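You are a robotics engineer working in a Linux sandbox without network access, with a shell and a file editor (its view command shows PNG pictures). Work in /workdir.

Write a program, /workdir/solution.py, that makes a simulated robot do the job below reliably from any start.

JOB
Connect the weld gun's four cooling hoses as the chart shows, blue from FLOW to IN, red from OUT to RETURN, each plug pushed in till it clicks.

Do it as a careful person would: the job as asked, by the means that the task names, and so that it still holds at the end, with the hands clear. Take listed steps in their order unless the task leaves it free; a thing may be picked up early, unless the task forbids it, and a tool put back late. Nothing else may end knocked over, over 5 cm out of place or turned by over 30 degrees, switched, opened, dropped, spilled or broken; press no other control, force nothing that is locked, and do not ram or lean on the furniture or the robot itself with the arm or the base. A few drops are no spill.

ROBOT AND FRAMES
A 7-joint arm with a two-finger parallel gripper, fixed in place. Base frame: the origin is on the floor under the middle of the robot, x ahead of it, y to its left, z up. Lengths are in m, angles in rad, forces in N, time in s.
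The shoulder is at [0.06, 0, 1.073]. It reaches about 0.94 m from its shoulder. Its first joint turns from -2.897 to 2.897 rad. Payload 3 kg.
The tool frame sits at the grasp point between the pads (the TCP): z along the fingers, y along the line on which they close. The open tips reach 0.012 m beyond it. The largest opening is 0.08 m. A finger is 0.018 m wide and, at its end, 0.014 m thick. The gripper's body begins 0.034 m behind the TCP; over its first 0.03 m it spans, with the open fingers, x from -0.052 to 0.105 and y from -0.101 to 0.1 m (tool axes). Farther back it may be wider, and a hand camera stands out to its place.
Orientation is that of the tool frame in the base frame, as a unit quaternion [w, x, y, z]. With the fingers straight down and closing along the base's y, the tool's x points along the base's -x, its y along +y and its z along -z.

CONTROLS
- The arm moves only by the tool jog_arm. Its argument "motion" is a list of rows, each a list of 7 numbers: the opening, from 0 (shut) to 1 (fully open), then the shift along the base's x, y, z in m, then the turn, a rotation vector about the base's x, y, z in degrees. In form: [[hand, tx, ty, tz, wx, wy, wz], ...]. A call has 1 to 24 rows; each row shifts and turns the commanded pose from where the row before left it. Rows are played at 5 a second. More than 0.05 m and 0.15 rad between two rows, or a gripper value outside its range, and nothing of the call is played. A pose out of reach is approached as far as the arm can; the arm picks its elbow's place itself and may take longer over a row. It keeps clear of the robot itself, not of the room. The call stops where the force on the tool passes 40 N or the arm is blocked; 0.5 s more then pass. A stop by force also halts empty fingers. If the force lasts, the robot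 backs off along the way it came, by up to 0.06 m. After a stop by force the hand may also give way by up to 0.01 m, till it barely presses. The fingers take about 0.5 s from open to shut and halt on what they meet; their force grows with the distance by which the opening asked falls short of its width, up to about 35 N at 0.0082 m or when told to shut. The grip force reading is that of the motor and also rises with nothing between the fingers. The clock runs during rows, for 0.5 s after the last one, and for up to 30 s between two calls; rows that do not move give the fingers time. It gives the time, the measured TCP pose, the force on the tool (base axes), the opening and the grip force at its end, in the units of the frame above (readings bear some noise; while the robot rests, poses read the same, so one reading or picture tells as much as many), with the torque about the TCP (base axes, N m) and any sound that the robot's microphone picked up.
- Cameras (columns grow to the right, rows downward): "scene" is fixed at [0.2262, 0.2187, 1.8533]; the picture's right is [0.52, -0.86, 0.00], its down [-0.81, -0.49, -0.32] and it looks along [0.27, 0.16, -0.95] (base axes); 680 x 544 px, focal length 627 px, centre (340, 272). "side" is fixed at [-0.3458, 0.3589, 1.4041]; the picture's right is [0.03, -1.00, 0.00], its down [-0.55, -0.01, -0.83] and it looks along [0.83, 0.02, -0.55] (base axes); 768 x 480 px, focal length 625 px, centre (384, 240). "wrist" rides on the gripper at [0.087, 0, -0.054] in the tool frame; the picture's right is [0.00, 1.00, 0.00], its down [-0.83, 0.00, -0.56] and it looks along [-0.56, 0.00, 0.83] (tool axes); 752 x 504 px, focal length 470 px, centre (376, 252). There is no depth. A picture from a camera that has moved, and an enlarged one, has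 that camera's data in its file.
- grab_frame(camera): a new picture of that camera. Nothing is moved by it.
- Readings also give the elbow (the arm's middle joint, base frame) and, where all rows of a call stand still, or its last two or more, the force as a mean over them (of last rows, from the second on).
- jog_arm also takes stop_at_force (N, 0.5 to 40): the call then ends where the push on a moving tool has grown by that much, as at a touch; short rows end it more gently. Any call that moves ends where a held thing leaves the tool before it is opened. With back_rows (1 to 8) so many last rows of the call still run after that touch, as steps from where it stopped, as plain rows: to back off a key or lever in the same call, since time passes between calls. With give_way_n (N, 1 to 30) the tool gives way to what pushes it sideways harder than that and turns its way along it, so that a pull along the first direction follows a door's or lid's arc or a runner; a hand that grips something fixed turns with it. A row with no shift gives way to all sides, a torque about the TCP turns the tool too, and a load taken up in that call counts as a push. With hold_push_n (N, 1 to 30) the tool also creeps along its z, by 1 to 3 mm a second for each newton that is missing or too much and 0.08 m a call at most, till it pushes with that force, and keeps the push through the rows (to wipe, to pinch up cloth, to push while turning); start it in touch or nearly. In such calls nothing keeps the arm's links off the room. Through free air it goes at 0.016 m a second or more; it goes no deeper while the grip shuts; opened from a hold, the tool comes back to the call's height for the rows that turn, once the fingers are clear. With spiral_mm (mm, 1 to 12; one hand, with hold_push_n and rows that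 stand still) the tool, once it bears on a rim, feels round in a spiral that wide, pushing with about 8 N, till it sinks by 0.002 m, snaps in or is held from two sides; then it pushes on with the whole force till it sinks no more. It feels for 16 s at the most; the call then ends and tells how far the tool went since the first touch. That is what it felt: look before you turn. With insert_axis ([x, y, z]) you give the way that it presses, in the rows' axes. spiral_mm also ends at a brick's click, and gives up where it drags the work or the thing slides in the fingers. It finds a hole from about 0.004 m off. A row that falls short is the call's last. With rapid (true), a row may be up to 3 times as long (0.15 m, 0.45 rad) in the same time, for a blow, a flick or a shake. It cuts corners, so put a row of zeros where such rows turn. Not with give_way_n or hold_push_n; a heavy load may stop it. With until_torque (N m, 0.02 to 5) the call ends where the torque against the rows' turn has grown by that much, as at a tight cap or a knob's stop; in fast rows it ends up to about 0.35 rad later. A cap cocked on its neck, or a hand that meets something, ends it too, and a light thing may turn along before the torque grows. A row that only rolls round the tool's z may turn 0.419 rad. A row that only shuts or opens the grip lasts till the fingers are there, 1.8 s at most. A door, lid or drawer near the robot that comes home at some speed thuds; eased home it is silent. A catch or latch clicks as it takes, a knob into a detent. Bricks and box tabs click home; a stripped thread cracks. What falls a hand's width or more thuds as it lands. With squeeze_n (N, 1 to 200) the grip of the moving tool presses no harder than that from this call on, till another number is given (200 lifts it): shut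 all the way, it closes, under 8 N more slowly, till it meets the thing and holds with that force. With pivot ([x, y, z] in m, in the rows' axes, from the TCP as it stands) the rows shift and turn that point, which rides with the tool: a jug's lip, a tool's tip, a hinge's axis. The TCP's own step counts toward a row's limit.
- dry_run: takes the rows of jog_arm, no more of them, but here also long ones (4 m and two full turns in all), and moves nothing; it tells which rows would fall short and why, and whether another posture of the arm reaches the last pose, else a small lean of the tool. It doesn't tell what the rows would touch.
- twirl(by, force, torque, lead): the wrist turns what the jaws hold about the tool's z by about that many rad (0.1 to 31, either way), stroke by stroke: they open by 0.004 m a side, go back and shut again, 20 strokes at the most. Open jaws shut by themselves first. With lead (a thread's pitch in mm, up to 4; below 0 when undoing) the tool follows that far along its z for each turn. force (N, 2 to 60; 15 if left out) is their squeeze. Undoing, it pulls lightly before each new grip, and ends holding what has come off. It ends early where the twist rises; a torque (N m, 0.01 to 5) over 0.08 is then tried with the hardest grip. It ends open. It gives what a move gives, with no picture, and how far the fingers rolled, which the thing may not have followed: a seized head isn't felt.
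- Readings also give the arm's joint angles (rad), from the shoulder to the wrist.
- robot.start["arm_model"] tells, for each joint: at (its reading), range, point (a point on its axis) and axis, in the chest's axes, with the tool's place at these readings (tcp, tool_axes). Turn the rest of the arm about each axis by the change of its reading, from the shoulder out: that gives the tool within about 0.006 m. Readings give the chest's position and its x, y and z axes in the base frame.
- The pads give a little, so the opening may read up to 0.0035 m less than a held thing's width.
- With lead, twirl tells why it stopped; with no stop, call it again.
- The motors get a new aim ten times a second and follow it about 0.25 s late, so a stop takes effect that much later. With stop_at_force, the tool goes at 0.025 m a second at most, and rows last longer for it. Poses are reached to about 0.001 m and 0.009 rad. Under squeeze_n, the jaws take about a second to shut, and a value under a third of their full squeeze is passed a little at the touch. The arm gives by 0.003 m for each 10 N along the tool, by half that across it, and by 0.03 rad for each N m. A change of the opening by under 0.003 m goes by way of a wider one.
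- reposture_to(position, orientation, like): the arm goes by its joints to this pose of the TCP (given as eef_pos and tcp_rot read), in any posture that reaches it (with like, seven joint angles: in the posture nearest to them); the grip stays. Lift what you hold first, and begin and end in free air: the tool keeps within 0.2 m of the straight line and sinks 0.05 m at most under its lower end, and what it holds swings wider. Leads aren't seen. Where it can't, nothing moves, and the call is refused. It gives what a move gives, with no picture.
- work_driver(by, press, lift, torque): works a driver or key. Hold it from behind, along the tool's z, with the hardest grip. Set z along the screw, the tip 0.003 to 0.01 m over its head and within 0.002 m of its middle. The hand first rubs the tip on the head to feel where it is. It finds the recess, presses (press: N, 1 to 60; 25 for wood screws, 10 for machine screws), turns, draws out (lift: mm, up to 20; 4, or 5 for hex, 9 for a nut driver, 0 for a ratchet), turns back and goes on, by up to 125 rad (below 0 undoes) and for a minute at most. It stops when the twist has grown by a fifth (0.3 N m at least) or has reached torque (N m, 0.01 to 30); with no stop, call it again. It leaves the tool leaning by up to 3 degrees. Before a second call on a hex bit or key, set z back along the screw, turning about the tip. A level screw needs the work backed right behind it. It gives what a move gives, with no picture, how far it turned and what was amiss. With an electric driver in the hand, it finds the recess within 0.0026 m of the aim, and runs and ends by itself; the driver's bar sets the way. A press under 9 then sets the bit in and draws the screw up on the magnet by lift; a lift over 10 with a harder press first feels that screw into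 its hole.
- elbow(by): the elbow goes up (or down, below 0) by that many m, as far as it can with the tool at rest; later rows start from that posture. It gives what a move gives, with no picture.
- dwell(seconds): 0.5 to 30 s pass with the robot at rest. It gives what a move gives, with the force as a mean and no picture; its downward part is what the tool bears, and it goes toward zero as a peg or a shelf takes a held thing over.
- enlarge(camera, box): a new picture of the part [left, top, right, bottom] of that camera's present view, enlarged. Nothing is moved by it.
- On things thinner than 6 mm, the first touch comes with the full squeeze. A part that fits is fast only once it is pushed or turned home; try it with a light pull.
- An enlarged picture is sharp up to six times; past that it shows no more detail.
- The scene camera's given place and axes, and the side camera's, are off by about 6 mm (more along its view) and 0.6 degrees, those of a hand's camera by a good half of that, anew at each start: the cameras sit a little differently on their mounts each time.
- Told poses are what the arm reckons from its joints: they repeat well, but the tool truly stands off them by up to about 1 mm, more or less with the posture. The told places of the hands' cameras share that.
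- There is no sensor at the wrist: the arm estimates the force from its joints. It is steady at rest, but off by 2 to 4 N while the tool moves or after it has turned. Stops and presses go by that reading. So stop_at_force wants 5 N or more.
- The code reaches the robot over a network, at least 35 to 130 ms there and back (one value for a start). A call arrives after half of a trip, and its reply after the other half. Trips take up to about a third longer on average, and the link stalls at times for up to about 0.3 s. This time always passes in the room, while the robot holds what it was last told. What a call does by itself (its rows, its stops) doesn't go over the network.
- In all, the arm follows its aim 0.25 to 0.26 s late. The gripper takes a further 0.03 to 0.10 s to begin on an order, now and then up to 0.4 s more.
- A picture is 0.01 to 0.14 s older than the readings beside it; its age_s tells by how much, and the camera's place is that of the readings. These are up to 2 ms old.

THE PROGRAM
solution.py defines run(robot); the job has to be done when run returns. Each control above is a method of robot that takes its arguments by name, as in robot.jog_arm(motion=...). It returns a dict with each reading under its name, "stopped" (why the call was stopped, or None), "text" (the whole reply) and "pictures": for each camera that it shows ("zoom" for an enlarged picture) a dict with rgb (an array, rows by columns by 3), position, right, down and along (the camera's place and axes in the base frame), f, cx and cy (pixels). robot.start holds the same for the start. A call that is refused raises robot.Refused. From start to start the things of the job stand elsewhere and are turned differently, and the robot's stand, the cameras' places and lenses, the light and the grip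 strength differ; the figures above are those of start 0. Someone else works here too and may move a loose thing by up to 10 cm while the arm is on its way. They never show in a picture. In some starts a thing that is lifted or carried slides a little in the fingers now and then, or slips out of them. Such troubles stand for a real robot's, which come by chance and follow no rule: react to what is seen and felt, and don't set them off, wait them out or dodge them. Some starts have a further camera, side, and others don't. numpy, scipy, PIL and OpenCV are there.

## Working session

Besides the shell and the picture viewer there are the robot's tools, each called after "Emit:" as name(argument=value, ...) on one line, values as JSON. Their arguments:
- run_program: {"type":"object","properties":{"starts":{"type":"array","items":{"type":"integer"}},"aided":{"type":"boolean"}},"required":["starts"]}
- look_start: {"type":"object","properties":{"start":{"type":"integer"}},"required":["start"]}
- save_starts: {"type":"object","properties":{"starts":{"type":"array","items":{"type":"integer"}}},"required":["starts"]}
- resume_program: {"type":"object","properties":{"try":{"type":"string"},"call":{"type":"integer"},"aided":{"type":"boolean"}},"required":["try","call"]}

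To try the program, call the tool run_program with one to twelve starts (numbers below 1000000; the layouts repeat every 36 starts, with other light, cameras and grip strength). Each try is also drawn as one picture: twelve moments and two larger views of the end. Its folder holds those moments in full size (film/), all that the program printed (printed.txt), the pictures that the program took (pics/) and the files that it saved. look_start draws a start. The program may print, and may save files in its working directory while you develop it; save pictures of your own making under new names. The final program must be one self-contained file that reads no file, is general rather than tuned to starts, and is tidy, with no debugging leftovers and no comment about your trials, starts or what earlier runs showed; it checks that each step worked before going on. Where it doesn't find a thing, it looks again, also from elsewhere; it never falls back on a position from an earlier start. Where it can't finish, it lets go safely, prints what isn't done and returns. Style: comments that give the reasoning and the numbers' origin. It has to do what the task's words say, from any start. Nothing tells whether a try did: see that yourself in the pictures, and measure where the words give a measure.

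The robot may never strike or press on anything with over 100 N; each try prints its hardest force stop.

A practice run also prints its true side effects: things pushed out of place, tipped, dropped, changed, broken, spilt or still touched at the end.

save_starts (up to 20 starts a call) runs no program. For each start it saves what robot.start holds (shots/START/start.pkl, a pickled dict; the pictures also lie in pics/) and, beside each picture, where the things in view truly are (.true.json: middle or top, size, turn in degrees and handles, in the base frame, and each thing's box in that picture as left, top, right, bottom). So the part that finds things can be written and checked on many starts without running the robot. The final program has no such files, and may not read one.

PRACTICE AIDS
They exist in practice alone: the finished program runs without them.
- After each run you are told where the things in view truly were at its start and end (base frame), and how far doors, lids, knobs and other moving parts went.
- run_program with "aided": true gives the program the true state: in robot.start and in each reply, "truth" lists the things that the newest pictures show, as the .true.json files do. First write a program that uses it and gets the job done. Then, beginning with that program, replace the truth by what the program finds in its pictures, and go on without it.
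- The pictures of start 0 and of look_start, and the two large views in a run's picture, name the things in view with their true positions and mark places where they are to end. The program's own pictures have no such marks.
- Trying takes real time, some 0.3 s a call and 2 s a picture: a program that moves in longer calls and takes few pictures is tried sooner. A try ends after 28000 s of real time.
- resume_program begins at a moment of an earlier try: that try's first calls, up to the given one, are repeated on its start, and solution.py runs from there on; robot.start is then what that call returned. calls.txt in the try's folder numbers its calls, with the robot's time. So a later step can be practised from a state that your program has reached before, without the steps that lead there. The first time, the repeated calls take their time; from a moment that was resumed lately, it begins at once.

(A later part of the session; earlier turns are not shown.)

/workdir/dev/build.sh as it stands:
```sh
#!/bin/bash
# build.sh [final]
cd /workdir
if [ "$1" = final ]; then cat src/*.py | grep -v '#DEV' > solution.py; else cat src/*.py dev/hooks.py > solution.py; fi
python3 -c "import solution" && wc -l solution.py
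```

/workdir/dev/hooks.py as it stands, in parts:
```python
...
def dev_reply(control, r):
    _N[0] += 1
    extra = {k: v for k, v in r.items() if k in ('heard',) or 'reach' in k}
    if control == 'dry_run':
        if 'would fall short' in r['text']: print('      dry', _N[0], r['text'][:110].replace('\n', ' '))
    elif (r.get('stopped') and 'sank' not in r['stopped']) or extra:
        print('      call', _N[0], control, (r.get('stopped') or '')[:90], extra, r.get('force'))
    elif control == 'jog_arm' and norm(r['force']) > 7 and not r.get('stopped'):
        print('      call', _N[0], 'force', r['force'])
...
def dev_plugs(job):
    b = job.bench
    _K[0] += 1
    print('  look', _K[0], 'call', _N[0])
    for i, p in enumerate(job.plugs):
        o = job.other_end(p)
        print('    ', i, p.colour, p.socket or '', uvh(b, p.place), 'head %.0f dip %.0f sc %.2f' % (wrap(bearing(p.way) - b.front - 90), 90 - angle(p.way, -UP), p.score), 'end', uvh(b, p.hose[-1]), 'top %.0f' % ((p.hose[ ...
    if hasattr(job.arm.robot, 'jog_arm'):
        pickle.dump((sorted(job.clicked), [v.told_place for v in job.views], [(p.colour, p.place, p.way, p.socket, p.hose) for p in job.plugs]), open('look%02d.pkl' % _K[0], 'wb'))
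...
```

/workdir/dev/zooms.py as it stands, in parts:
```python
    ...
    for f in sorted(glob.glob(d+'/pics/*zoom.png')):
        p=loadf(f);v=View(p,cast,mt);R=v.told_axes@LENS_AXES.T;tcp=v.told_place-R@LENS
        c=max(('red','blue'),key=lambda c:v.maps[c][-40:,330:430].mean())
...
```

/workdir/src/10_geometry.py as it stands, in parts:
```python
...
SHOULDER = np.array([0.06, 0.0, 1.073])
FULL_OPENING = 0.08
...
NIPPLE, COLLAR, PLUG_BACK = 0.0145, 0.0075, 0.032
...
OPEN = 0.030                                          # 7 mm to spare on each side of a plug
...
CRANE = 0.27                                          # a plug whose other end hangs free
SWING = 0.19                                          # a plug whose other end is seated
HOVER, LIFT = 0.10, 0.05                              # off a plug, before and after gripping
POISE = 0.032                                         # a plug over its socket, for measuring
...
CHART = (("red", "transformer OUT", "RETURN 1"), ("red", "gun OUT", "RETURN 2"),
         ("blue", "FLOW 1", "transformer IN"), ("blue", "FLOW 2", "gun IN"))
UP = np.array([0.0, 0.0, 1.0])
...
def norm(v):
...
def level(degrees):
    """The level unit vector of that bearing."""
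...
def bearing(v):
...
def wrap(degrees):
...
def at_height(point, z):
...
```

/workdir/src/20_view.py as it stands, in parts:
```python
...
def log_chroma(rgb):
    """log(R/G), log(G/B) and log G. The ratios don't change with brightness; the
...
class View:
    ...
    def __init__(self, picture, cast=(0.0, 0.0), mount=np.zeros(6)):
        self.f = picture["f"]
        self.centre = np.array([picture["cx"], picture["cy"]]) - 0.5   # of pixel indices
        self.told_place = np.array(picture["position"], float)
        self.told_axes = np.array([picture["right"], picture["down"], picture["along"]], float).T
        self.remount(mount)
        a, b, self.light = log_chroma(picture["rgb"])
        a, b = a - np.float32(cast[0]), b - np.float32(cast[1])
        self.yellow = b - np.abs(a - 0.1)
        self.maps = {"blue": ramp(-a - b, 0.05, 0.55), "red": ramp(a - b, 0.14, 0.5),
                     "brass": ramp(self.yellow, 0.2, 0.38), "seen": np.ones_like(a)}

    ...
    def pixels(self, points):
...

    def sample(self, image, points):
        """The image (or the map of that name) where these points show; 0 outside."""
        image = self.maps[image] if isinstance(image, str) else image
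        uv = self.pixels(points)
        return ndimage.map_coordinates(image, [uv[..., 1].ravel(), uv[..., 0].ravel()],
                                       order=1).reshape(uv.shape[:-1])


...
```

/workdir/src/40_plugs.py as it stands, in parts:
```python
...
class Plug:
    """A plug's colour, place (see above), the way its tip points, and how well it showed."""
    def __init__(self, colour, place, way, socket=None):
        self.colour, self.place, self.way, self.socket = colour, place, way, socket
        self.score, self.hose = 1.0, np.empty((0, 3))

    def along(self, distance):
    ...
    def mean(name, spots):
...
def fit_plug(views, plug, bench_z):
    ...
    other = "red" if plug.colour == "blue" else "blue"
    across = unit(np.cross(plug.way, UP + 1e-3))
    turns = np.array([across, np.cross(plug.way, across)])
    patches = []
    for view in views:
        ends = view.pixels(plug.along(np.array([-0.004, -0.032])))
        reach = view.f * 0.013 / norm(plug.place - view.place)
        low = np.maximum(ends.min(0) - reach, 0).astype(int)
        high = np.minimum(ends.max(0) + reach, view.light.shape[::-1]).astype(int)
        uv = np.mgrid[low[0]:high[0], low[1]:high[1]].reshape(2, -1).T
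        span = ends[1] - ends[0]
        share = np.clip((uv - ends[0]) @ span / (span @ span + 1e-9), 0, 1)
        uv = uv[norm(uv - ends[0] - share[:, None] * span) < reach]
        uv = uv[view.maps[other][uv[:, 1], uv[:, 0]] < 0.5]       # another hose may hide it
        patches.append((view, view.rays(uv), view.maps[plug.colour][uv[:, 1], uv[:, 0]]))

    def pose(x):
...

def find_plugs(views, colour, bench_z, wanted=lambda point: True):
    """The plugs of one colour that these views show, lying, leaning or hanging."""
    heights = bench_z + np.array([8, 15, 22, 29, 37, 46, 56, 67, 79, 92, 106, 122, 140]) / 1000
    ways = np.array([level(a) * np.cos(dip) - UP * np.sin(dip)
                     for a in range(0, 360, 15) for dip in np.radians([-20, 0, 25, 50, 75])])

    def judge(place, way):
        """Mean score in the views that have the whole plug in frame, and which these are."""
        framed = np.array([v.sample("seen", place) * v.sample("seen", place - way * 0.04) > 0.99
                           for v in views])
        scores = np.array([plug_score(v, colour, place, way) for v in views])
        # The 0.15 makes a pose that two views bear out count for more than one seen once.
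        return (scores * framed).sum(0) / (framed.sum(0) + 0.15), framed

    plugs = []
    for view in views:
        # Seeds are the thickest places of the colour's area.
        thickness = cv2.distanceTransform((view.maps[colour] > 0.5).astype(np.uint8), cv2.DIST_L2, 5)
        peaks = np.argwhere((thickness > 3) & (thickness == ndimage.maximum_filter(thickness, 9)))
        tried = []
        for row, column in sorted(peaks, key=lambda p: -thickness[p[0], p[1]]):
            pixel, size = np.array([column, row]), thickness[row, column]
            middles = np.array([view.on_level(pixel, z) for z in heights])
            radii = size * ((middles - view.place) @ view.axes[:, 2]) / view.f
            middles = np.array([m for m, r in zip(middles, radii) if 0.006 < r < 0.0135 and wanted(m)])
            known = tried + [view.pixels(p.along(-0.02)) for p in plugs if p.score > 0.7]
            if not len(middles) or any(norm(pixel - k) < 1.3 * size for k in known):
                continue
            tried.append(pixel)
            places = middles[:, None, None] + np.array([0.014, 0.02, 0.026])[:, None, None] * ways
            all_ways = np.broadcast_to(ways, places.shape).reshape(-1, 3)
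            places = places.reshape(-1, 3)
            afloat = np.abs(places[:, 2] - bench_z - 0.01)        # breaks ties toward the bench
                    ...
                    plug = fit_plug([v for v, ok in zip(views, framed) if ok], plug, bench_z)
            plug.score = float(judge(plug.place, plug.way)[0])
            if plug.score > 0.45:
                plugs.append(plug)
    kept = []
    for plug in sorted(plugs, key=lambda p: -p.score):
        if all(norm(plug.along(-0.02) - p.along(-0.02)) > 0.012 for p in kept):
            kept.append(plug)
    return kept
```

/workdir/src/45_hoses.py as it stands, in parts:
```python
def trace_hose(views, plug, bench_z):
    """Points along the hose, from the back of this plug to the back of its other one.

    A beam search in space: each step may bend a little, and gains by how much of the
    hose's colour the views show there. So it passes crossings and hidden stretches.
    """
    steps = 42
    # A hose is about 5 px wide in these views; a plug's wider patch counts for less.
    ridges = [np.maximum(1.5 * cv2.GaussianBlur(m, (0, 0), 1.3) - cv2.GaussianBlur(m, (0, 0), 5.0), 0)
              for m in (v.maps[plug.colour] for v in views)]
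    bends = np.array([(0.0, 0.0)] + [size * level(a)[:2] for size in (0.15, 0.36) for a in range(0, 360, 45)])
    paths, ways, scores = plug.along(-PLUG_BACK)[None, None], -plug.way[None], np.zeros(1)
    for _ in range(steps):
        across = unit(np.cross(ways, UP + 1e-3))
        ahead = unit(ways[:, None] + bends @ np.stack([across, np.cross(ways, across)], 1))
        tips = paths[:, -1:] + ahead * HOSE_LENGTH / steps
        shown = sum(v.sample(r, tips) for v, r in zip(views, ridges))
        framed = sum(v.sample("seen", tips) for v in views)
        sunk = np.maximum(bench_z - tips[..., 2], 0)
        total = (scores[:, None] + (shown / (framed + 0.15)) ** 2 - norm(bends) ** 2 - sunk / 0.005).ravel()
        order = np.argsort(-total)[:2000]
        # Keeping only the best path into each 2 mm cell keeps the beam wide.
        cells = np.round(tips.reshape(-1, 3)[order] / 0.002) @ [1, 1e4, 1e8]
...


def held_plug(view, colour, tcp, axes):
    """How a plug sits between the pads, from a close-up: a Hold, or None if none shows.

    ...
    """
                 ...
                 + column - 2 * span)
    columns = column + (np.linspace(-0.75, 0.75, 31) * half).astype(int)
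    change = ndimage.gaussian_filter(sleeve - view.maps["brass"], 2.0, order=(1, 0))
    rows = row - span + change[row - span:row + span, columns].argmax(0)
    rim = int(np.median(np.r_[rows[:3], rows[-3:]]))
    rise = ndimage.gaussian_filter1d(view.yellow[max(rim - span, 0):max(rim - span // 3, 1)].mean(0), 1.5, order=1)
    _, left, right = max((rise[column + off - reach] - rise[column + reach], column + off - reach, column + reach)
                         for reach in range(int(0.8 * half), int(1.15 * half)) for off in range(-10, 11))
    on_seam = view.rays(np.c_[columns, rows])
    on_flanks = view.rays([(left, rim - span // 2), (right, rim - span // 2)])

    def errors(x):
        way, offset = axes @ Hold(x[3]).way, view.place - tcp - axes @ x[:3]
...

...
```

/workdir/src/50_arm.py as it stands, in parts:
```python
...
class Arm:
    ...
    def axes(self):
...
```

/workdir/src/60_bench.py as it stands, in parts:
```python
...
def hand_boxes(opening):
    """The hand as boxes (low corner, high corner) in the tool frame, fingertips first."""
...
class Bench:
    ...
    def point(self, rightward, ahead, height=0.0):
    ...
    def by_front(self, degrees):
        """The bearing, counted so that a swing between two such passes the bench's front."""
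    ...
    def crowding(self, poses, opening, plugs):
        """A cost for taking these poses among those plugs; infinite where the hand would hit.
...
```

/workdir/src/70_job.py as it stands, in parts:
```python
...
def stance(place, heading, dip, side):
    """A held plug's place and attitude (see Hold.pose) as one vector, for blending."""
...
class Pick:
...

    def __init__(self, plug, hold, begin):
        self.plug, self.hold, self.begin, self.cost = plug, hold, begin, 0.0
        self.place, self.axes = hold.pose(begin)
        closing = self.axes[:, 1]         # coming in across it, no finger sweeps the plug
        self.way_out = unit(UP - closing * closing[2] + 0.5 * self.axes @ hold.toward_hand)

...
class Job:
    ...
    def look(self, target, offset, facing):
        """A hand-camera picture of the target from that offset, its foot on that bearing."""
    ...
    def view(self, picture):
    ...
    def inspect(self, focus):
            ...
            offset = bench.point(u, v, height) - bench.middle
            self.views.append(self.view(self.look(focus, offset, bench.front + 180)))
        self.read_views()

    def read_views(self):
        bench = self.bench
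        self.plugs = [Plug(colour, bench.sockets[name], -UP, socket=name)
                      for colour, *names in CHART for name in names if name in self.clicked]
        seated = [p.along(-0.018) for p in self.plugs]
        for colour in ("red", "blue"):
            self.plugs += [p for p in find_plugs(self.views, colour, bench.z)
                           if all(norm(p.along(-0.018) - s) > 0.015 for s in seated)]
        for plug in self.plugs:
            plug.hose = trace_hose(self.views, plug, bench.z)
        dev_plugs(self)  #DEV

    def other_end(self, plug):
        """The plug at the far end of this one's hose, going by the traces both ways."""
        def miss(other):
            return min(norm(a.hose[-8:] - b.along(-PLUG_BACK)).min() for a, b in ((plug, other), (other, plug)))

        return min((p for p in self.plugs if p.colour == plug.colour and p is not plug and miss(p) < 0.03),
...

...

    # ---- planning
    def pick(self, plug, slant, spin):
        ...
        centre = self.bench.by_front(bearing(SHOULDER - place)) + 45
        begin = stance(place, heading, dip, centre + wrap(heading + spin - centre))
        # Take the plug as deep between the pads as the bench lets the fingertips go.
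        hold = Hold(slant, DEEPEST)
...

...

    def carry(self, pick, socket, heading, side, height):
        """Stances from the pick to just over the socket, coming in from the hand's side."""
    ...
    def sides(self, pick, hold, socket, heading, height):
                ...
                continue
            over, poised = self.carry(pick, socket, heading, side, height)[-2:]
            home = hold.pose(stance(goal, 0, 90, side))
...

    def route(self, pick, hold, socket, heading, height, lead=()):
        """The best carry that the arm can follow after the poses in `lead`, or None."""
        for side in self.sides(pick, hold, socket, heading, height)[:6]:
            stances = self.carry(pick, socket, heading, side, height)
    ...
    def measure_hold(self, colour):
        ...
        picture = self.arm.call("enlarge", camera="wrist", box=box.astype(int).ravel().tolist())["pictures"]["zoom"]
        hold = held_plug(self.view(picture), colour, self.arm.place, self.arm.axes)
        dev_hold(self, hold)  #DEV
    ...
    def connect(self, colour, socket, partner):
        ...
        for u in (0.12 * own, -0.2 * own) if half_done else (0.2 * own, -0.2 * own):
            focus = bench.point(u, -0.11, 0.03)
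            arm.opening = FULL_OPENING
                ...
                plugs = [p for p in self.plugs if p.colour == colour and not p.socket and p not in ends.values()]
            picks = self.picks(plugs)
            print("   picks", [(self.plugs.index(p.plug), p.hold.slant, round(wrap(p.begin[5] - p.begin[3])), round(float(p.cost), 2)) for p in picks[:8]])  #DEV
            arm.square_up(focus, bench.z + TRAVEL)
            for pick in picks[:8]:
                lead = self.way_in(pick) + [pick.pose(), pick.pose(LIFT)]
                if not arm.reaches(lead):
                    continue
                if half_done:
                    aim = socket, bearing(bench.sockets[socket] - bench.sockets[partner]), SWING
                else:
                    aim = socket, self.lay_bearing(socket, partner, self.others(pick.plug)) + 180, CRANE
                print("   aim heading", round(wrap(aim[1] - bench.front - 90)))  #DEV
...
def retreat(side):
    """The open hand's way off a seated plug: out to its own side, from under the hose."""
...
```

View /workdir/dev/v.png

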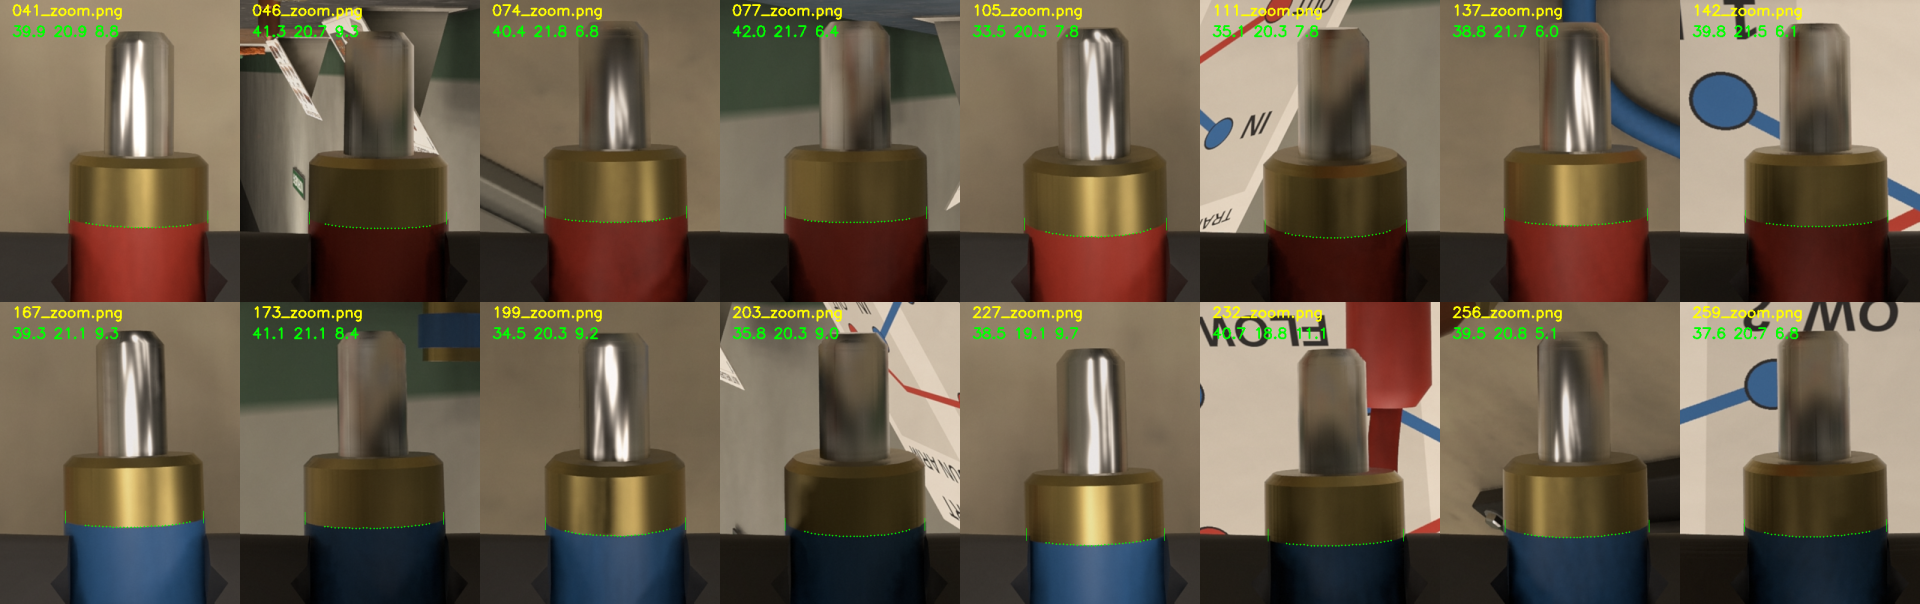

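View /workdir/dev/v1.png

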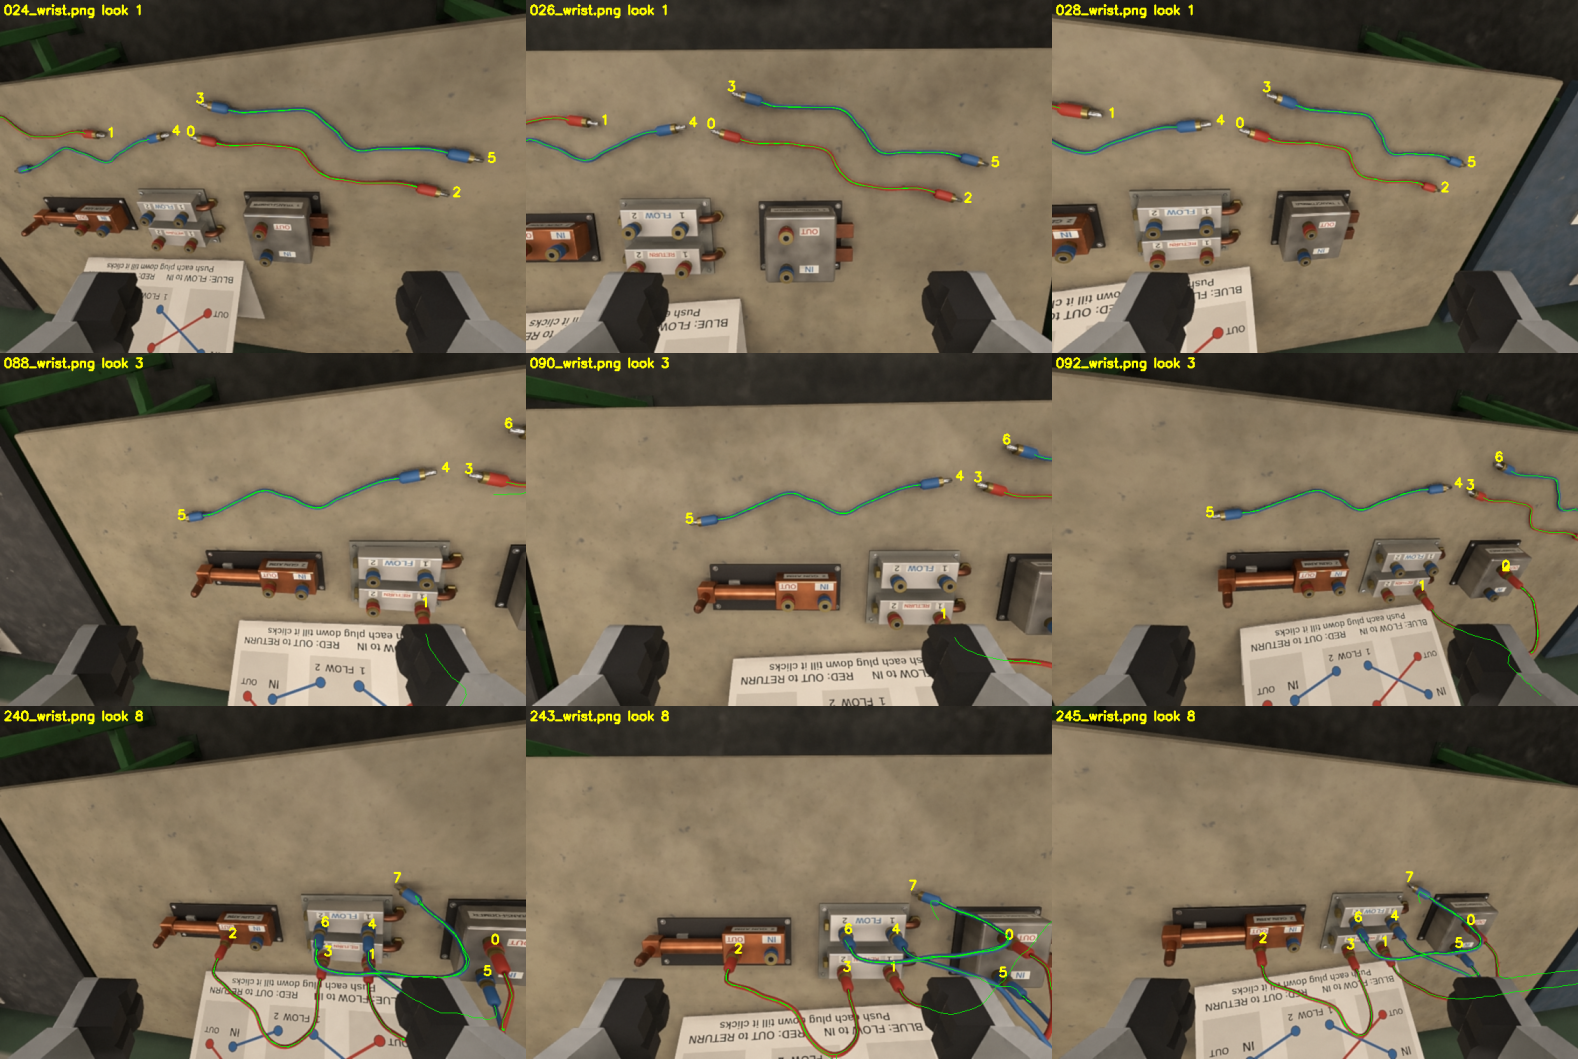

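```bash
cd /workdir && python3 - <<'E'
def sub(f,*pairs):
    f='/workdir/src/'+f;s=open(f).read()
    for a,b in zip(pairs[::2],pairs[1::2]):
        assert s.count(a)==1,(f,a,s.count(a))
        s=s.replace(a,b)
    open(f,'w').write(s)
open('/workdir/dev/ed.py','w').write('''def sub(f,*pairs):
    f='/workdir/src/'+f;s=open(f).read()
    for a,b in zip(pairs[::2],pairs[1::2]):
        assert s.count(a)==1,(f,a,s.count(a))
        s=s.replace(a,b)
    open(f,'w').write(s)
def span(f,a,b,new):
    f='/workdir/src/'+f;s=open(f).read()
    assert s.count(a)==1,(f,a,s.count(a))
    i=s.index(a);j=s.index(b,i+1) if b else len(s)
    open(f,'w').write(s[:i]+new+s[j:])
''')
exec(open('/workdir/dev/ed.py').read())
sub('20_view.py','''        a, b, self.light = log_chroma(picture["rgb"])''','''        self.rgb = picture["rgb"]
        a, b, _ = log_chroma(self.rgb)''')
sub('40_plugs.py','view.light.shape[::-1]','view.yellow.shape[::-1]',
 'def find_plugs(views, colour, bench_z, wanted=lambda point: True):\n    """The plugs of one colour that these views show, lying, leaning or hanging."""',
 'def find_plugs(views, colour, bench_z, seated):\n    """The plugs of one colour, besides the seated ones, that two or more views show."""',
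 '    plugs = []\n    for view in views:','    plugs = list(seated)\n    for view in views:',
 ' and wanted(m)]',']',
 '''        # The 0.15 makes a pose that two views bear out count for more than one seen once.
        return (scores * framed).sum(0) / (framed.sum(0) + 0.15), framed''',
 '''        # A pose must be borne out by more than one view, and the more the better.
        return (scores * framed).sum(0) / (np.maximum(framed.sum(0), 2) + 0.25), framed''',
 '    return kept\n','    return [p for p in kept if not p.socket]\n')
sub('45_hoses.py','''        sunk = np.maximum(bench_z - tips[..., 2], 0)
        total = (scores[:, None] + (shown / (framed + 0.15)) ** 2 - norm(bends) ** 2 - sunk / 0.005).ravel()
''','''        # Where one view alone leaves the height open, a hose is taken to sag to the bench.
        height = tips[..., 2] - bench_z
        unlikely = norm(bends) ** 2 + np.maximum(height, -200 * height)
        total = (scores[:, None] + (shown / (framed + 0.25)) ** 2 - unlikely).ravel()
''')
span('45_hoses.py','    columns = column + (np.linspace','    on_seam = ','''    columns = column + (np.linspace(-0.75, 0.75, 31) * half).astype(int)
    change = ndimage.gaussian_filter(sleeve - view.maps["brass"], 2.0, order=(1, 0))
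    rows = row - span + change[row - span:row + span, columns].argmax(0)
    rows = [sharpest(view.rgb[:, c - 2:c + 3].mean(1), r) for c, r in zip(columns, rows)]
    rim = int(np.median(rows[:3] + rows[-3:]))
    collar = slice(max(rim - span, 0), max(rim - span // 3, 1))
    rise = ndimage.gaussian_filter1d(view.yellow[collar].mean(0), 1.5, order=1)
    _, left, right = max((rise[column + off - reach] - rise[column + reach], column + off - reach, column + reach)
                         for reach in range(int(0.8 * half), int(1.15 * half)) for off in range(-16, 17))
    left, right = (sharpest(view.rgb[collar].mean(0), edge) for edge in (left, right))
''')
sub('45_hoses.py','def held_plug(','''def sharpest(line, near):
    """Where a line of RGB pixels changes most, within 4 px of `near`. An edge in the colour
    maps lies too far to its darker side; this one doesn't."""
    change = norm(ndimage.gaussian_filter1d(line, 1.2, axis=0, order=1))
    spots = np.clip(near + np.arange(-4, 5), 0, len(line) - 1)
    return float(np.average(spots, weights=change[spots] ** 4 + 1e-9))


def held_plug(''')
span('70_job.py','    def carry(','    def route(','''    def carry(self, pick, socket, heading, side):
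        """Stances from the pick to just over the socket, where the hose is to come in on
        that heading. The spin (side less heading) never passes 180 degrees on the way,
        for there the hand would sweep its own hose along."""
        bench, goal = self.bench, self.bench.sockets[socket]
        lifted = pick.begin + stance(pick.way_out * LIFT, 0, 0, 0)
        place, (first, _, first_side) = lifted[:3], lifted[3:]
        last = side - wrap(side - heading)
        poised = stance(goal + UP * POISE, last, 90, side)
        if pick.anchor is not None:
            # Go round the seated end by the front, and come in from the hand's side.
            over = stance(at_height(goal + 0.06 * level(side), bench.z + SWING), last, 60, side)
            halfway = np.mean([bench.by_front(bearing(p - pick.anchor.place)) for p in (place, over[:3])])
            bend = stance(at_height(pick.anchor.place + 0.18 * level(halfway), bench.z + SWING),
                          (first + last) / 2, 55, (first_side + side) / 2)
            return [lifted, stance(at_height(place, bench.z + SWING), first, 50, first_side), bend, over, poised]
        raised = stance(at_height(place - 0.08 * level(first), bench.z + CRANE), first, 40, first_side)
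        over = stance(at_height(goal + 0.02 * level(side), bench.z + CRANE), last, 55, side)
        if not self.turns_about(first, last):
            return [lifted, raised, over, poised]
        # Turn well in front of the units, with the hose hanging steeply so that it misses them.
        spot = bench.point((raised[:3] + goal - 2 * bench.middle) @ bench.right / 2, -0.25, CRANE + 0.08)
        return [lifted, raised, stance(spot, first, 15, first), stance(spot, last, 25, (last + side) / 2), over, poised]

    def turns_about(self, first, last):
        """Whether a hanging hose passes the units' side as its plug's heading goes first to last."""
        return (first - self.bench.front) * (last - self.bench.front) < 0

    def sides(self, pick, hold, socket, heading):
        """Bearings from which the hand has room to seat the plug, best first."""
        others, goal = self.others(pick.plug), self.bench.sockets[socket]
        found = []
        for side in self.bench.front + np.arange(-100, 101, 10):
            spin = abs(wrap(side - heading))
            if spin > 125:                # the hand would stand in its own hose's way
                continue
            over, poised = self.carry(pick, socket, heading, side)[-2:]
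            home = hold.pose(stance(goal, 0, 90, side))
            poses = [home, hold.pose(poised), hold.pose((over + poised) / 2), (home[0] + retreat(side) / 2, home[1])]
            cost = (self.bench.crowding(poses, OPEN, others) + 0.5 * (spin / 90) ** 4
                    + 0.5 * (wrap(side - bearing(SHOULDER - goal)) / 90) ** 2)
            if cost < np.inf:
                found.append((cost, side))
        print("   sides", [(round(s - self.bench.front - 90), round(float(c), 2)) for c, s in sorted(found)[:6]])  #DEV
        return [side for _, side in sorted(found)]

''')
sub('70_job.py','def route(self, pick, hold, socket, heading, height, lead=()):','def route(self, pick, hold, socket, heading, lead=()):',
 'self.sides(pick, hold, socket, heading, height)[:6]','self.sides(pick, hold, socket, heading)[:6]',
 'self.carry(pick, socket, heading, side, height)','self.carry(pick, socket, heading, side)',
 'bench.sockets[partner]), SWING','bench.sockets[partner])',' + 180, CRANE',' + 180',
 '''    def __init__(self, plug, hold, begin):
        self.plug, self.hold, self.begin, self.cost = plug, hold, begin, 0.0
''','''    def __init__(self, plug, hold, begin):
        self.plug, self.hold, self.begin, self.cost = plug, hold, begin, 0.0
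        self.anchor = plug.mate if plug.mate is not None and plug.mate.socket else None
''',
 '''        begin = stance(place, heading, dip, centre + wrap(heading + spin - centre))
''','''        side = centre + wrap(heading + spin - centre)
        begin = stance(place, side - wrap(spin), dip, side)
''',
 '''            picks = self.picks(plugs)
''','''            picks = self.picks(plugs)
            if not half_done:
                last = bench.by_front(bearing(bench.sockets[socket] - bench.sockets[partner]))
                for pick in picks:
                    pick.cost += 2.0 * self.turns_about(pick.begin[3], last)
                picks.sort(key=lambda p: p.cost)
                if len(self.views) == 3:
                    picks = [p for p in picks if p.cost < 1.5]
''',
 'focus = bench.point(u, -0.11, 0.03)','focus = bench.point(u, -0.08, 0.06)',
 '''            self.views.append(self.view(self.look(focus, offset, bench.front + 180)))
''','''            view = self.view(self.look(focus, offset, bench.front + 180))
            for low, high in hand_boxes(FULL_OPENING)[:4]:
                view.hide(self.arm.place + np.array(list(itertools.product(*zip(low, high)))) @ self.arm.axes.T)
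            self.views.append(view)
''')
span('70_job.py','    def read_views(','    # ---- planning','''    def read_views(self):
        bench = self.bench
        seated = [Plug(colour, bench.sockets[name], -UP, socket=name)
                  for colour, *names in CHART for name in names if name in self.clicked]
        self.plugs = seated + [p for c in ("red", "blue") for p in find_plugs(self.views, c, bench.z, seated)]
        for plug in self.plugs:
            plug.hose = trace_hose(self.views, plug, bench.z)
        pair_up(self.plugs)
        dev_plugs(self)  #DEV

    def others(self, plug):
        """What is in the way while this plug is moved: the other hoses, and its own seated end."""
        mate = plug.mate
        stump = [Plug(mate.colour, mate.place, mate.way, mate.socket)] if mate and mate.socket else []
        return [p for p in self.plugs if p is not plug and p is not mate] + stump

''')
sub('45_hoses.py','def sharpest(','''def pair_up(plugs):
    """Gives each plug its mate, the plug at its hose's other end. Pairs whose traces agree
    both ways come first; a trace may have strayed where its hose was hidden."""
    pairs = []
    for one, other in itertools.combinations(plugs, 2):
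        misses = [norm(a.hose[-6:] - b.along(-PLUG_BACK)).min() for a, b in ((one, other), (other, one))]
        if one.colour == other.colour and min(misses) < 0.025:
            pairs.append((np.minimum(misses, 0.05).sum(), one, other))
    for _, one, other in sorted(pairs, key=lambda pair: pair[0]):
        if one.mate is None and other.mate is None:
            one.mate, other.mate = other, one
            good, poor = sorted((one, other), key=lambda p: norm(p.hose[-1] - p.mate.along(-PLUG_BACK)))
            poor.hose = good.hose[::-1]


def sharpest(''')
sub('40_plugs.py','self.score, self.hose = 1.0, np.empty((0, 3))','self.score, self.hose, self.mate = 1.0, np.empty((0, 3)), None')
sub('20_view.py','    def sample(','''    def hide(self, corners):
        """Marks what a convex thing with these corners covers as not seen."""
        cv2.fillConvexPoly(self.maps["seen"], cv2.convexHull(self.pixels(corners).astype(np.int32)), 0.0)

    def sample(''')
sub('70_job.py','''        hold = held_plug(self.view(picture)''','''        # An upright plug is in the hand's shade: brighten it, so that its colours tell.
        rgb = np.asarray(picture["rgb"], np.float32)
        middle = rgb[len(rgb) // 2:, rgb.shape[1] * 2 // 5:rgb.shape[1] * 3 // 5]
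        picture = {**picture, "rgb": rgb * (130 / max(middle.mean(), 10))}
        hold = held_plug(self.view(picture)''')
E
sed -i 's/o = job.other_end(p)/o = p.mate/; s/> 7 and not/> 11 and not/' dev/hooks.py
sed -i 's|p=loadf(f);v=View(p,cast,mt);R|p=loadf(f);g=p["rgb"].astype(np.float32);v=View({**p,"rgb":g*130/g[250:,300:450].mean()},cast,mt);R|' dev/zooms.py
cat >> dev/hooks.py <<'E'
_run = run
def run(robot):
    import io, contextlib, traceback
    buf = io.StringIO()
    with contextlib.redirect_stdout(buf):
        try: _run(robot)
        except Exception: print('CRASH', traceback.format_exc())
    open('log.txt', 'w').write(buf.getvalue())
    print('\n'.join(l[:140] for l in buf.getvalue().split('\n') if l[:1] not in ' ='))
E
dev/build.sh; python3 dev/zooms.py runs/008_start0
```

```text
1102 solution.py
```

View /workdir/dev/v.png

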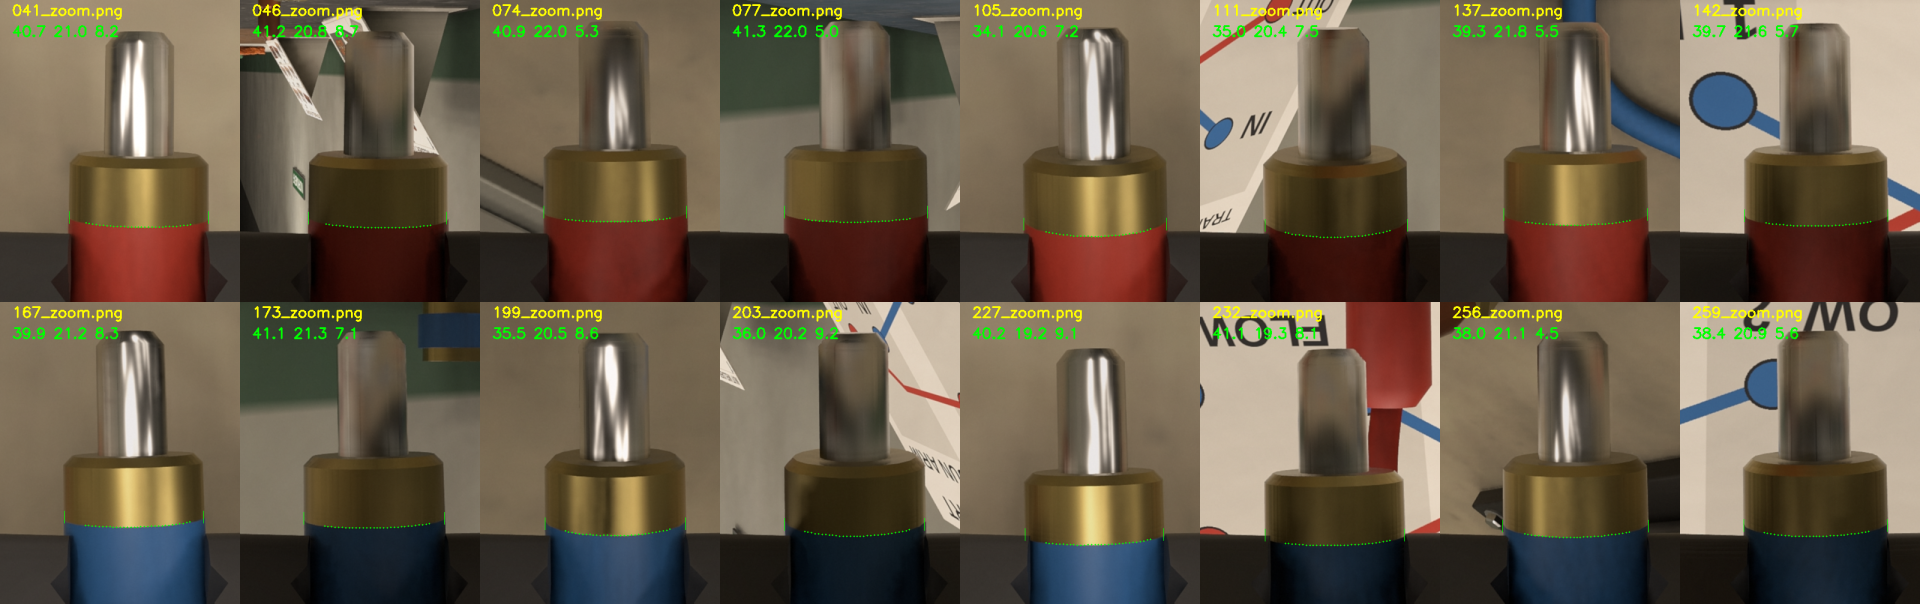

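Emit:
run_program(starts=[1,2,3,4,10,14])

```text
start 1: the program ran to its end; ended at 89 s after 59 calls; force stops 0; side effects: none; picture: runs/009_start1/film.png
truly, at the start (base frame, m): blue hose middle [0.222, 0.551, 0.744]; blue hose plug middle [0.091, 0.675, 0.748], turned -133.0 degrees; blue hose plug middle [0.352, 0.425, 0.748], turned -133.0 degrees; red hose middle [0.351, 0.483, 0.744]; red hose plug middle [0.236, 0.623, 0.748], turned -140.0 degrees; red hose plug middle [0.464, 0.341, 0.748], turned -140.0 degrees; blue hose middle [0.633, 0.236, 0.744]; blue hose plug middle [0.503, 0.361, 0.748], turned -133.0 degrees; blue hose plug middle [0.763, 0.109, 0.748], turned -133.0 degrees; red hose middle [0.713, 0.204, 0.744]; red hose plug middle [0.592, 0.337, 0.748], turned -141.0 degrees; red hose plug middle [0.813, 0.051, 0.748], turned -142.0 degrees
truly, at the end (base frame, m): blue hose middle [0.222, 0.551, 0.744]; blue hose plug middle [0.091, 0.675, 0.748], turned -133.0 degrees; blue hose plug middle [0.352, 0.425, 0.748], turned -133.0 degrees; red hose middle [0.44, 0.528, 0.883]; red hose plug middle [0.447, 0.477, 0.761], turned -109.0 degrees; red hose plug middle [0.408, 0.611, 0.831], turned -28.0 degrees; blue hose middle [0.633, 0.236, 0.744]; blue hose plug middle [0.503, 0.361, 0.748], turned -133.0 degrees; blue hose plug middle [0.763, 0.109, 0.748], turned -133.0 degrees; red hose middle [0.713, 0.204, 0.744]; red hose plug middle [0.592, 0.337, 0.748], turned -141.0 degrees; red hose plug middle [0.813, 0.051, 0.748], turned -142.0 degrees
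survey [0.567  0.496  0.7403] -135.1 [ 0.6 -0.3 -1.8  1.   0.8  3.4] 5 [0.02 0.  ]
CRASH Traceback (most recent call last):
AttributeError: 'Job' object has no attribute 'other_end'

start 2: the program ran to its end; ended at 72 s after 50 calls; force stops 0; side effects: none; picture: runs/009_start2/film.png
truly, at the start (base frame, m): blue hose middle [0.22, 0.551, 0.744]; blue hose plug middle [0.084, 0.669, 0.748], turned -130.0 degrees; blue hose plug middle [0.356, 0.431, 0.748], turned -130.0 degrees; red hose middle [0.311, 0.574, 0.744]; red hose plug middle [0.2, 0.716, 0.748], turned -141.0 degrees; red hose plug middle [0.421, 0.43, 0.748], turned -141.0 degrees; blue hose middle [0.636, 0.294, 0.746]; blue hose plug middle [0.478, 0.366, 0.748], turned 67.0 degrees; blue hose plug middle [0.74, 0.152, 0.748], turned -142.0 degrees; red hose middle [0.572, 0.349, 0.744]; red hose plug middle [0.449, 0.481, 0.748], turned -119.0 degrees; red hose plug middle [0.689, 0.209, 0.748], turned -138.0 degrees
truly, at the end (base frame, m): blue hose middle [0.22, 0.551, 0.744]; blue hose plug middle [0.084, 0.669, 0.748], turned -130.0 degrees; blue hose plug middle [0.356, 0.431, 0.748], turned -130.0 degrees; red hose middle [0.45, 0.535, 0.881]; red hose plug middle [0.408, 0.61, 0.831], turned 163.0 degrees; red hose plug middle [0.436, 0.467, 0.761], turned 59.0 degrees; blue hose middle [0.636, 0.294, 0.746]; blue hose plug middle [0.478, 0.366, 0.748], turned 67.0 degrees; blue hose plug middle [0.74, 0.152, 0.748], turned -142.0 degrees; red hose middle [0.572, 0.349, 0.744]; red hose plug middle [0.449, 0.481, 0.748], turned -123.0 degrees; red hose plug middle [0.689, 0.209, 0.748], turned -138.0 degrees
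survey [0.5666 0.4969 0.7395] -135.0 [-4.3  0.9  4.7  1.2  4.2 -1.5] 5 [0.03 0.04]
CRASH Traceback (most recent call last):
AttributeError: 'Job' object has no attribute 'other_end'

start 3: the program ran to its end; ended at 110 s after 81 calls; force stops 0; side effects: none; picture: runs/009_start3/film.png
truly, at the start (base frame, m): blue hose middle [0.253, 0.469, 0.746]; blue hose plug middle [0.15, 0.616, 0.748], turned -144.0 degrees; blue hose plug middle [0.349, 0.315, 0.748], turned 33.0 degrees; red hose middle [0.302, 0.458, 0.744]; red hose plug middle [0.138, 0.535, 0.748], turned -115.0 degrees; red hose plug middle [0.465, 0.379, 0.748], turned -115.0 degrees; blue hose middle [0.732, 0.143, 0.744]; blue hose plug middle [0.582, 0.244, 0.748], turned -123.0 degrees; blue hose plug middle [0.882, 0.041, 0.748], turned -123.0 degrees; red hose middle [0.538, 0.135, 0.744]; red hose plug middle [0.429, 0.279, 0.748], turned -142.0 degrees; red hose plug middle [0.646, -0.01, 0.748], turned -142.0 degrees
truly, at the end (base frame, m): blue hose middle [0.244, 0.444, 0.745]; blue hose plug middle [0.083, 0.498, 0.748], turned -98.0 degrees; blue hose plug middle [0.379, 0.326, 0.748], turned 38.0 degrees; red hose middle [0.286, 0.449, 0.745]; red hose plug middle [0.115, 0.511, 0.748], turned 96.0 degrees; red hose plug middle [0.455, 0.384, 0.748], turned -112.0 degrees; blue hose middle [0.732, 0.143, 0.744]; blue hose plug middle [0.582, 0.244, 0.748], turned -123.0 degrees; blue hose plug middle [0.882, 0.041, 0.748], turned -123.0 degrees; red hose middle [0.535, 0.136, 0.744]; red hose plug middle [0.417, 0.272, 0.748], turned -137.0 degrees; red hose plug middle [0.645, -0.009, 0.748], turned 38.0 degrees
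survey [0.6024 0.3903 0.7402] -135.0 [ 1.8 -2.   5.1 -3.8  4.8 -1. ] 5 [-0.01  0.03]
no plug shows squarely between the pads
no plug shows squarely between the pads
no plug shows squarely between the pads
clicked 0

start 4: the program ran to its end; ended at 66 s after 50 calls; force stops 0; side effects: none; picture: runs/009_start4/film.png
truly, at the start (base frame, m): blue hose middle [0.343, 0.449, 0.744]; blue hose plug middle [0.226, 0.587, 0.748], turned -139.0 degrees; blue hose plug middle [0.459, 0.31, 0.748], turned -139.0 degrees; red hose middle [0.305, 0.595, 0.744]; red hose plug middle [0.18, 0.725, 0.748], turned -135.0 degrees; red hose plug middle [0.43, 0.463, 0.748], turned -135.0 degrees; blue hose middle [0.741, 0.271, 0.744]; blue hose plug middle [0.601, 0.384, 0.748], turned -135.0 degrees; blue hose plug middle [0.854, 0.126, 0.748], turned -135.0 degrees; red hose middle [0.632, 0.308, 0.744]; red hose plug middle [0.495, 0.426, 0.748], turned -130.0 degrees; red hose plug middle [0.768, 0.188, 0.748], turned -130.0 degrees
truly, at the end (base frame, m): blue hose middle [0.343, 0.449, 0.744]; blue hose plug middle [0.226, 0.587, 0.748], turned -139.0 degrees; blue hose plug middle [0.459, 0.31, 0.748], turned -139.0 degrees; red hose middle [0.483, 0.571, 0.883]; red hose plug middle [0.443, 0.646, 0.831], turned 155.0 degrees; red hose plug middle [0.486, 0.524, 0.761], turned 67.0 degrees; blue hose middle [0.741, 0.271, 0.744]; blue hose plug middle [0.601, 0.384, 0.748], turned -135.0 degrees; blue hose plug middle [0.854, 0.126, 0.748], turned -135.0 degrees; red hose middle [0.632, 0.308, 0.744]; red hose plug middle [0.495, 0.426, 0.748], turned -130.0 degrees; red hose plug middle [0.768, 0.188, 0.748], turned -130.0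 degrees
survey [0.6021 0.5318 0.7401] -135.0 [ 1.4  0.2 -1.   5.1 -0.6 -0.5] 5 [-0.03 -0.01]
CRASH Traceback (most recent call last):
AttributeError: 'Job' object has no attribute 'other_end'

start 10: the program ran to its end; ended at 69 s after 50 calls; force stops 0; side effects: none; picture: runs/009_start10/film.png
truly, at the start (base frame, m): blue hose middle [0.328, 0.614, 0.744]; blue hose plug middle [0.215, 0.756, 0.748], turned -141.0 degrees; blue hose plug middle [0.44, 0.472, 0.748], turned -141.0 degrees; red hose middle [0.339, 0.526, 0.747]; red hose plug middle [0.188, 0.629, 0.748], turned -123.0 degrees; red hose plug middle [0.49, 0.429, 0.748], turned 56.0 degrees; blue hose middle [0.675, 0.193, 0.747]; blue hose plug middle [0.541, 0.314, 0.748], turned 48.0 degrees; blue hose plug middle [0.808, 0.07, 0.748], turned -152.0 degrees; red hose middle [0.741, 0.15, 0.744]; red hose plug middle [0.632, 0.292, 0.748], turned -140.0 degrees; red hose plug middle [0.848, 0.005, 0.748], turned -138.0 degrees
truly, at the end (base frame, m): blue hose middle [0.328, 0.615, 0.744]; blue hose plug middle [0.215, 0.756, 0.748], turned -142.0 degrees; blue hose plug middle [0.444, 0.478, 0.748], turned -134.0 degrees; red hose middle [0.506, 0.455, 0.88]; red hose plug middle [0.479, 0.54, 0.831], turned 165.0 degrees; red hose plug middle [0.491, 0.405, 0.761], turned 55.0 degrees; blue hose middle [0.675, 0.193, 0.747]; blue hose plug middle [0.541, 0.314, 0.748], turned 48.0 degrees; blue hose plug middle [0.808, 0.07, 0.748], turned -152.0 degrees; red hose middle [0.741, 0.15, 0.744]; red hose plug middle [0.632, 0.292, 0.748], turned -140.0 degrees; red hose plug middle [0.848, 0.005, 0.748], turned -138.0 degrees
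survey [0.6375 0.4249 0.7397] -135.0 [-2.7  0.4  3.2  1.4  1.5 -2.4] 4 [-0.04 -0.  ]
CRASH Traceback (most recent call last):
AttributeError: 'Job' object has no attribute 'other_end'

start 14: the program ran to its end; ended at 74 s after 50 calls; force stops 0; side effects: none; picture: runs/009_start14/film.png
truly, at the start (base frame, m): blue hose middle [0.534, 0.392, 0.744]; blue hose plug middle [0.412, 0.526, 0.748], turned -137.0 degrees; blue hose plug middle [0.654, 0.257, 0.748], turned -137.0 degrees; red hose middle [0.396, 0.403, 0.744]; red hose plug middle [0.266, 0.529, 0.748], turned -134.0 degrees; red hose plug middle [0.524, 0.274, 0.748], turned -134.0 degrees; blue hose middle [0.717, 0.177, 0.744]; blue hose plug middle [0.584, 0.304, 0.748], turned -126.0 degrees; blue hose plug middle [0.873, 0.086, 0.748], turned -126.0 degrees; red hose middle [0.749, 0.083, 0.744]; red hose plug middle [0.596, 0.18, 0.748], turned -122.0 degrees; red hose plug middle [0.9, -0.016, 0.748], turned -122.0 degrees
truly, at the end (base frame, m): blue hose middle [0.534, 0.392, 0.744]; blue hose plug middle [0.412, 0.526, 0.748], turned -137.0 degrees; blue hose plug middle [0.654, 0.257, 0.748], turned -137.0 degrees; red hose middle [0.564, 0.429, 0.885]; red hose plug middle [0.514, 0.504, 0.831], turned 159.0 degrees; red hose plug middle [0.593, 0.366, 0.763], turned 82.0 degrees; blue hose middle [0.717, 0.177, 0.744]; blue hose plug middle [0.584, 0.304, 0.748], turned -126.0 degrees; blue hose plug middle [0.873, 0.086, 0.748], turned -126.0 degrees; red hose middle [0.749, 0.083, 0.744]; red hose plug middle [0.596, 0.18, 0.748], turned -122.0 degrees; red hose plug middle [0.9, -0.016, 0.748], turned -122.0 degrees
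survey [0.6737 0.3902 0.7411] -135.1 [ 6.3  3.2 -6.   3.9 -4.5 -2. ] 5 [0.01 0.  ]
CRASH Traceback (most recent call last):
AttributeError: 'Job' object has no attribute 'other_end'
```

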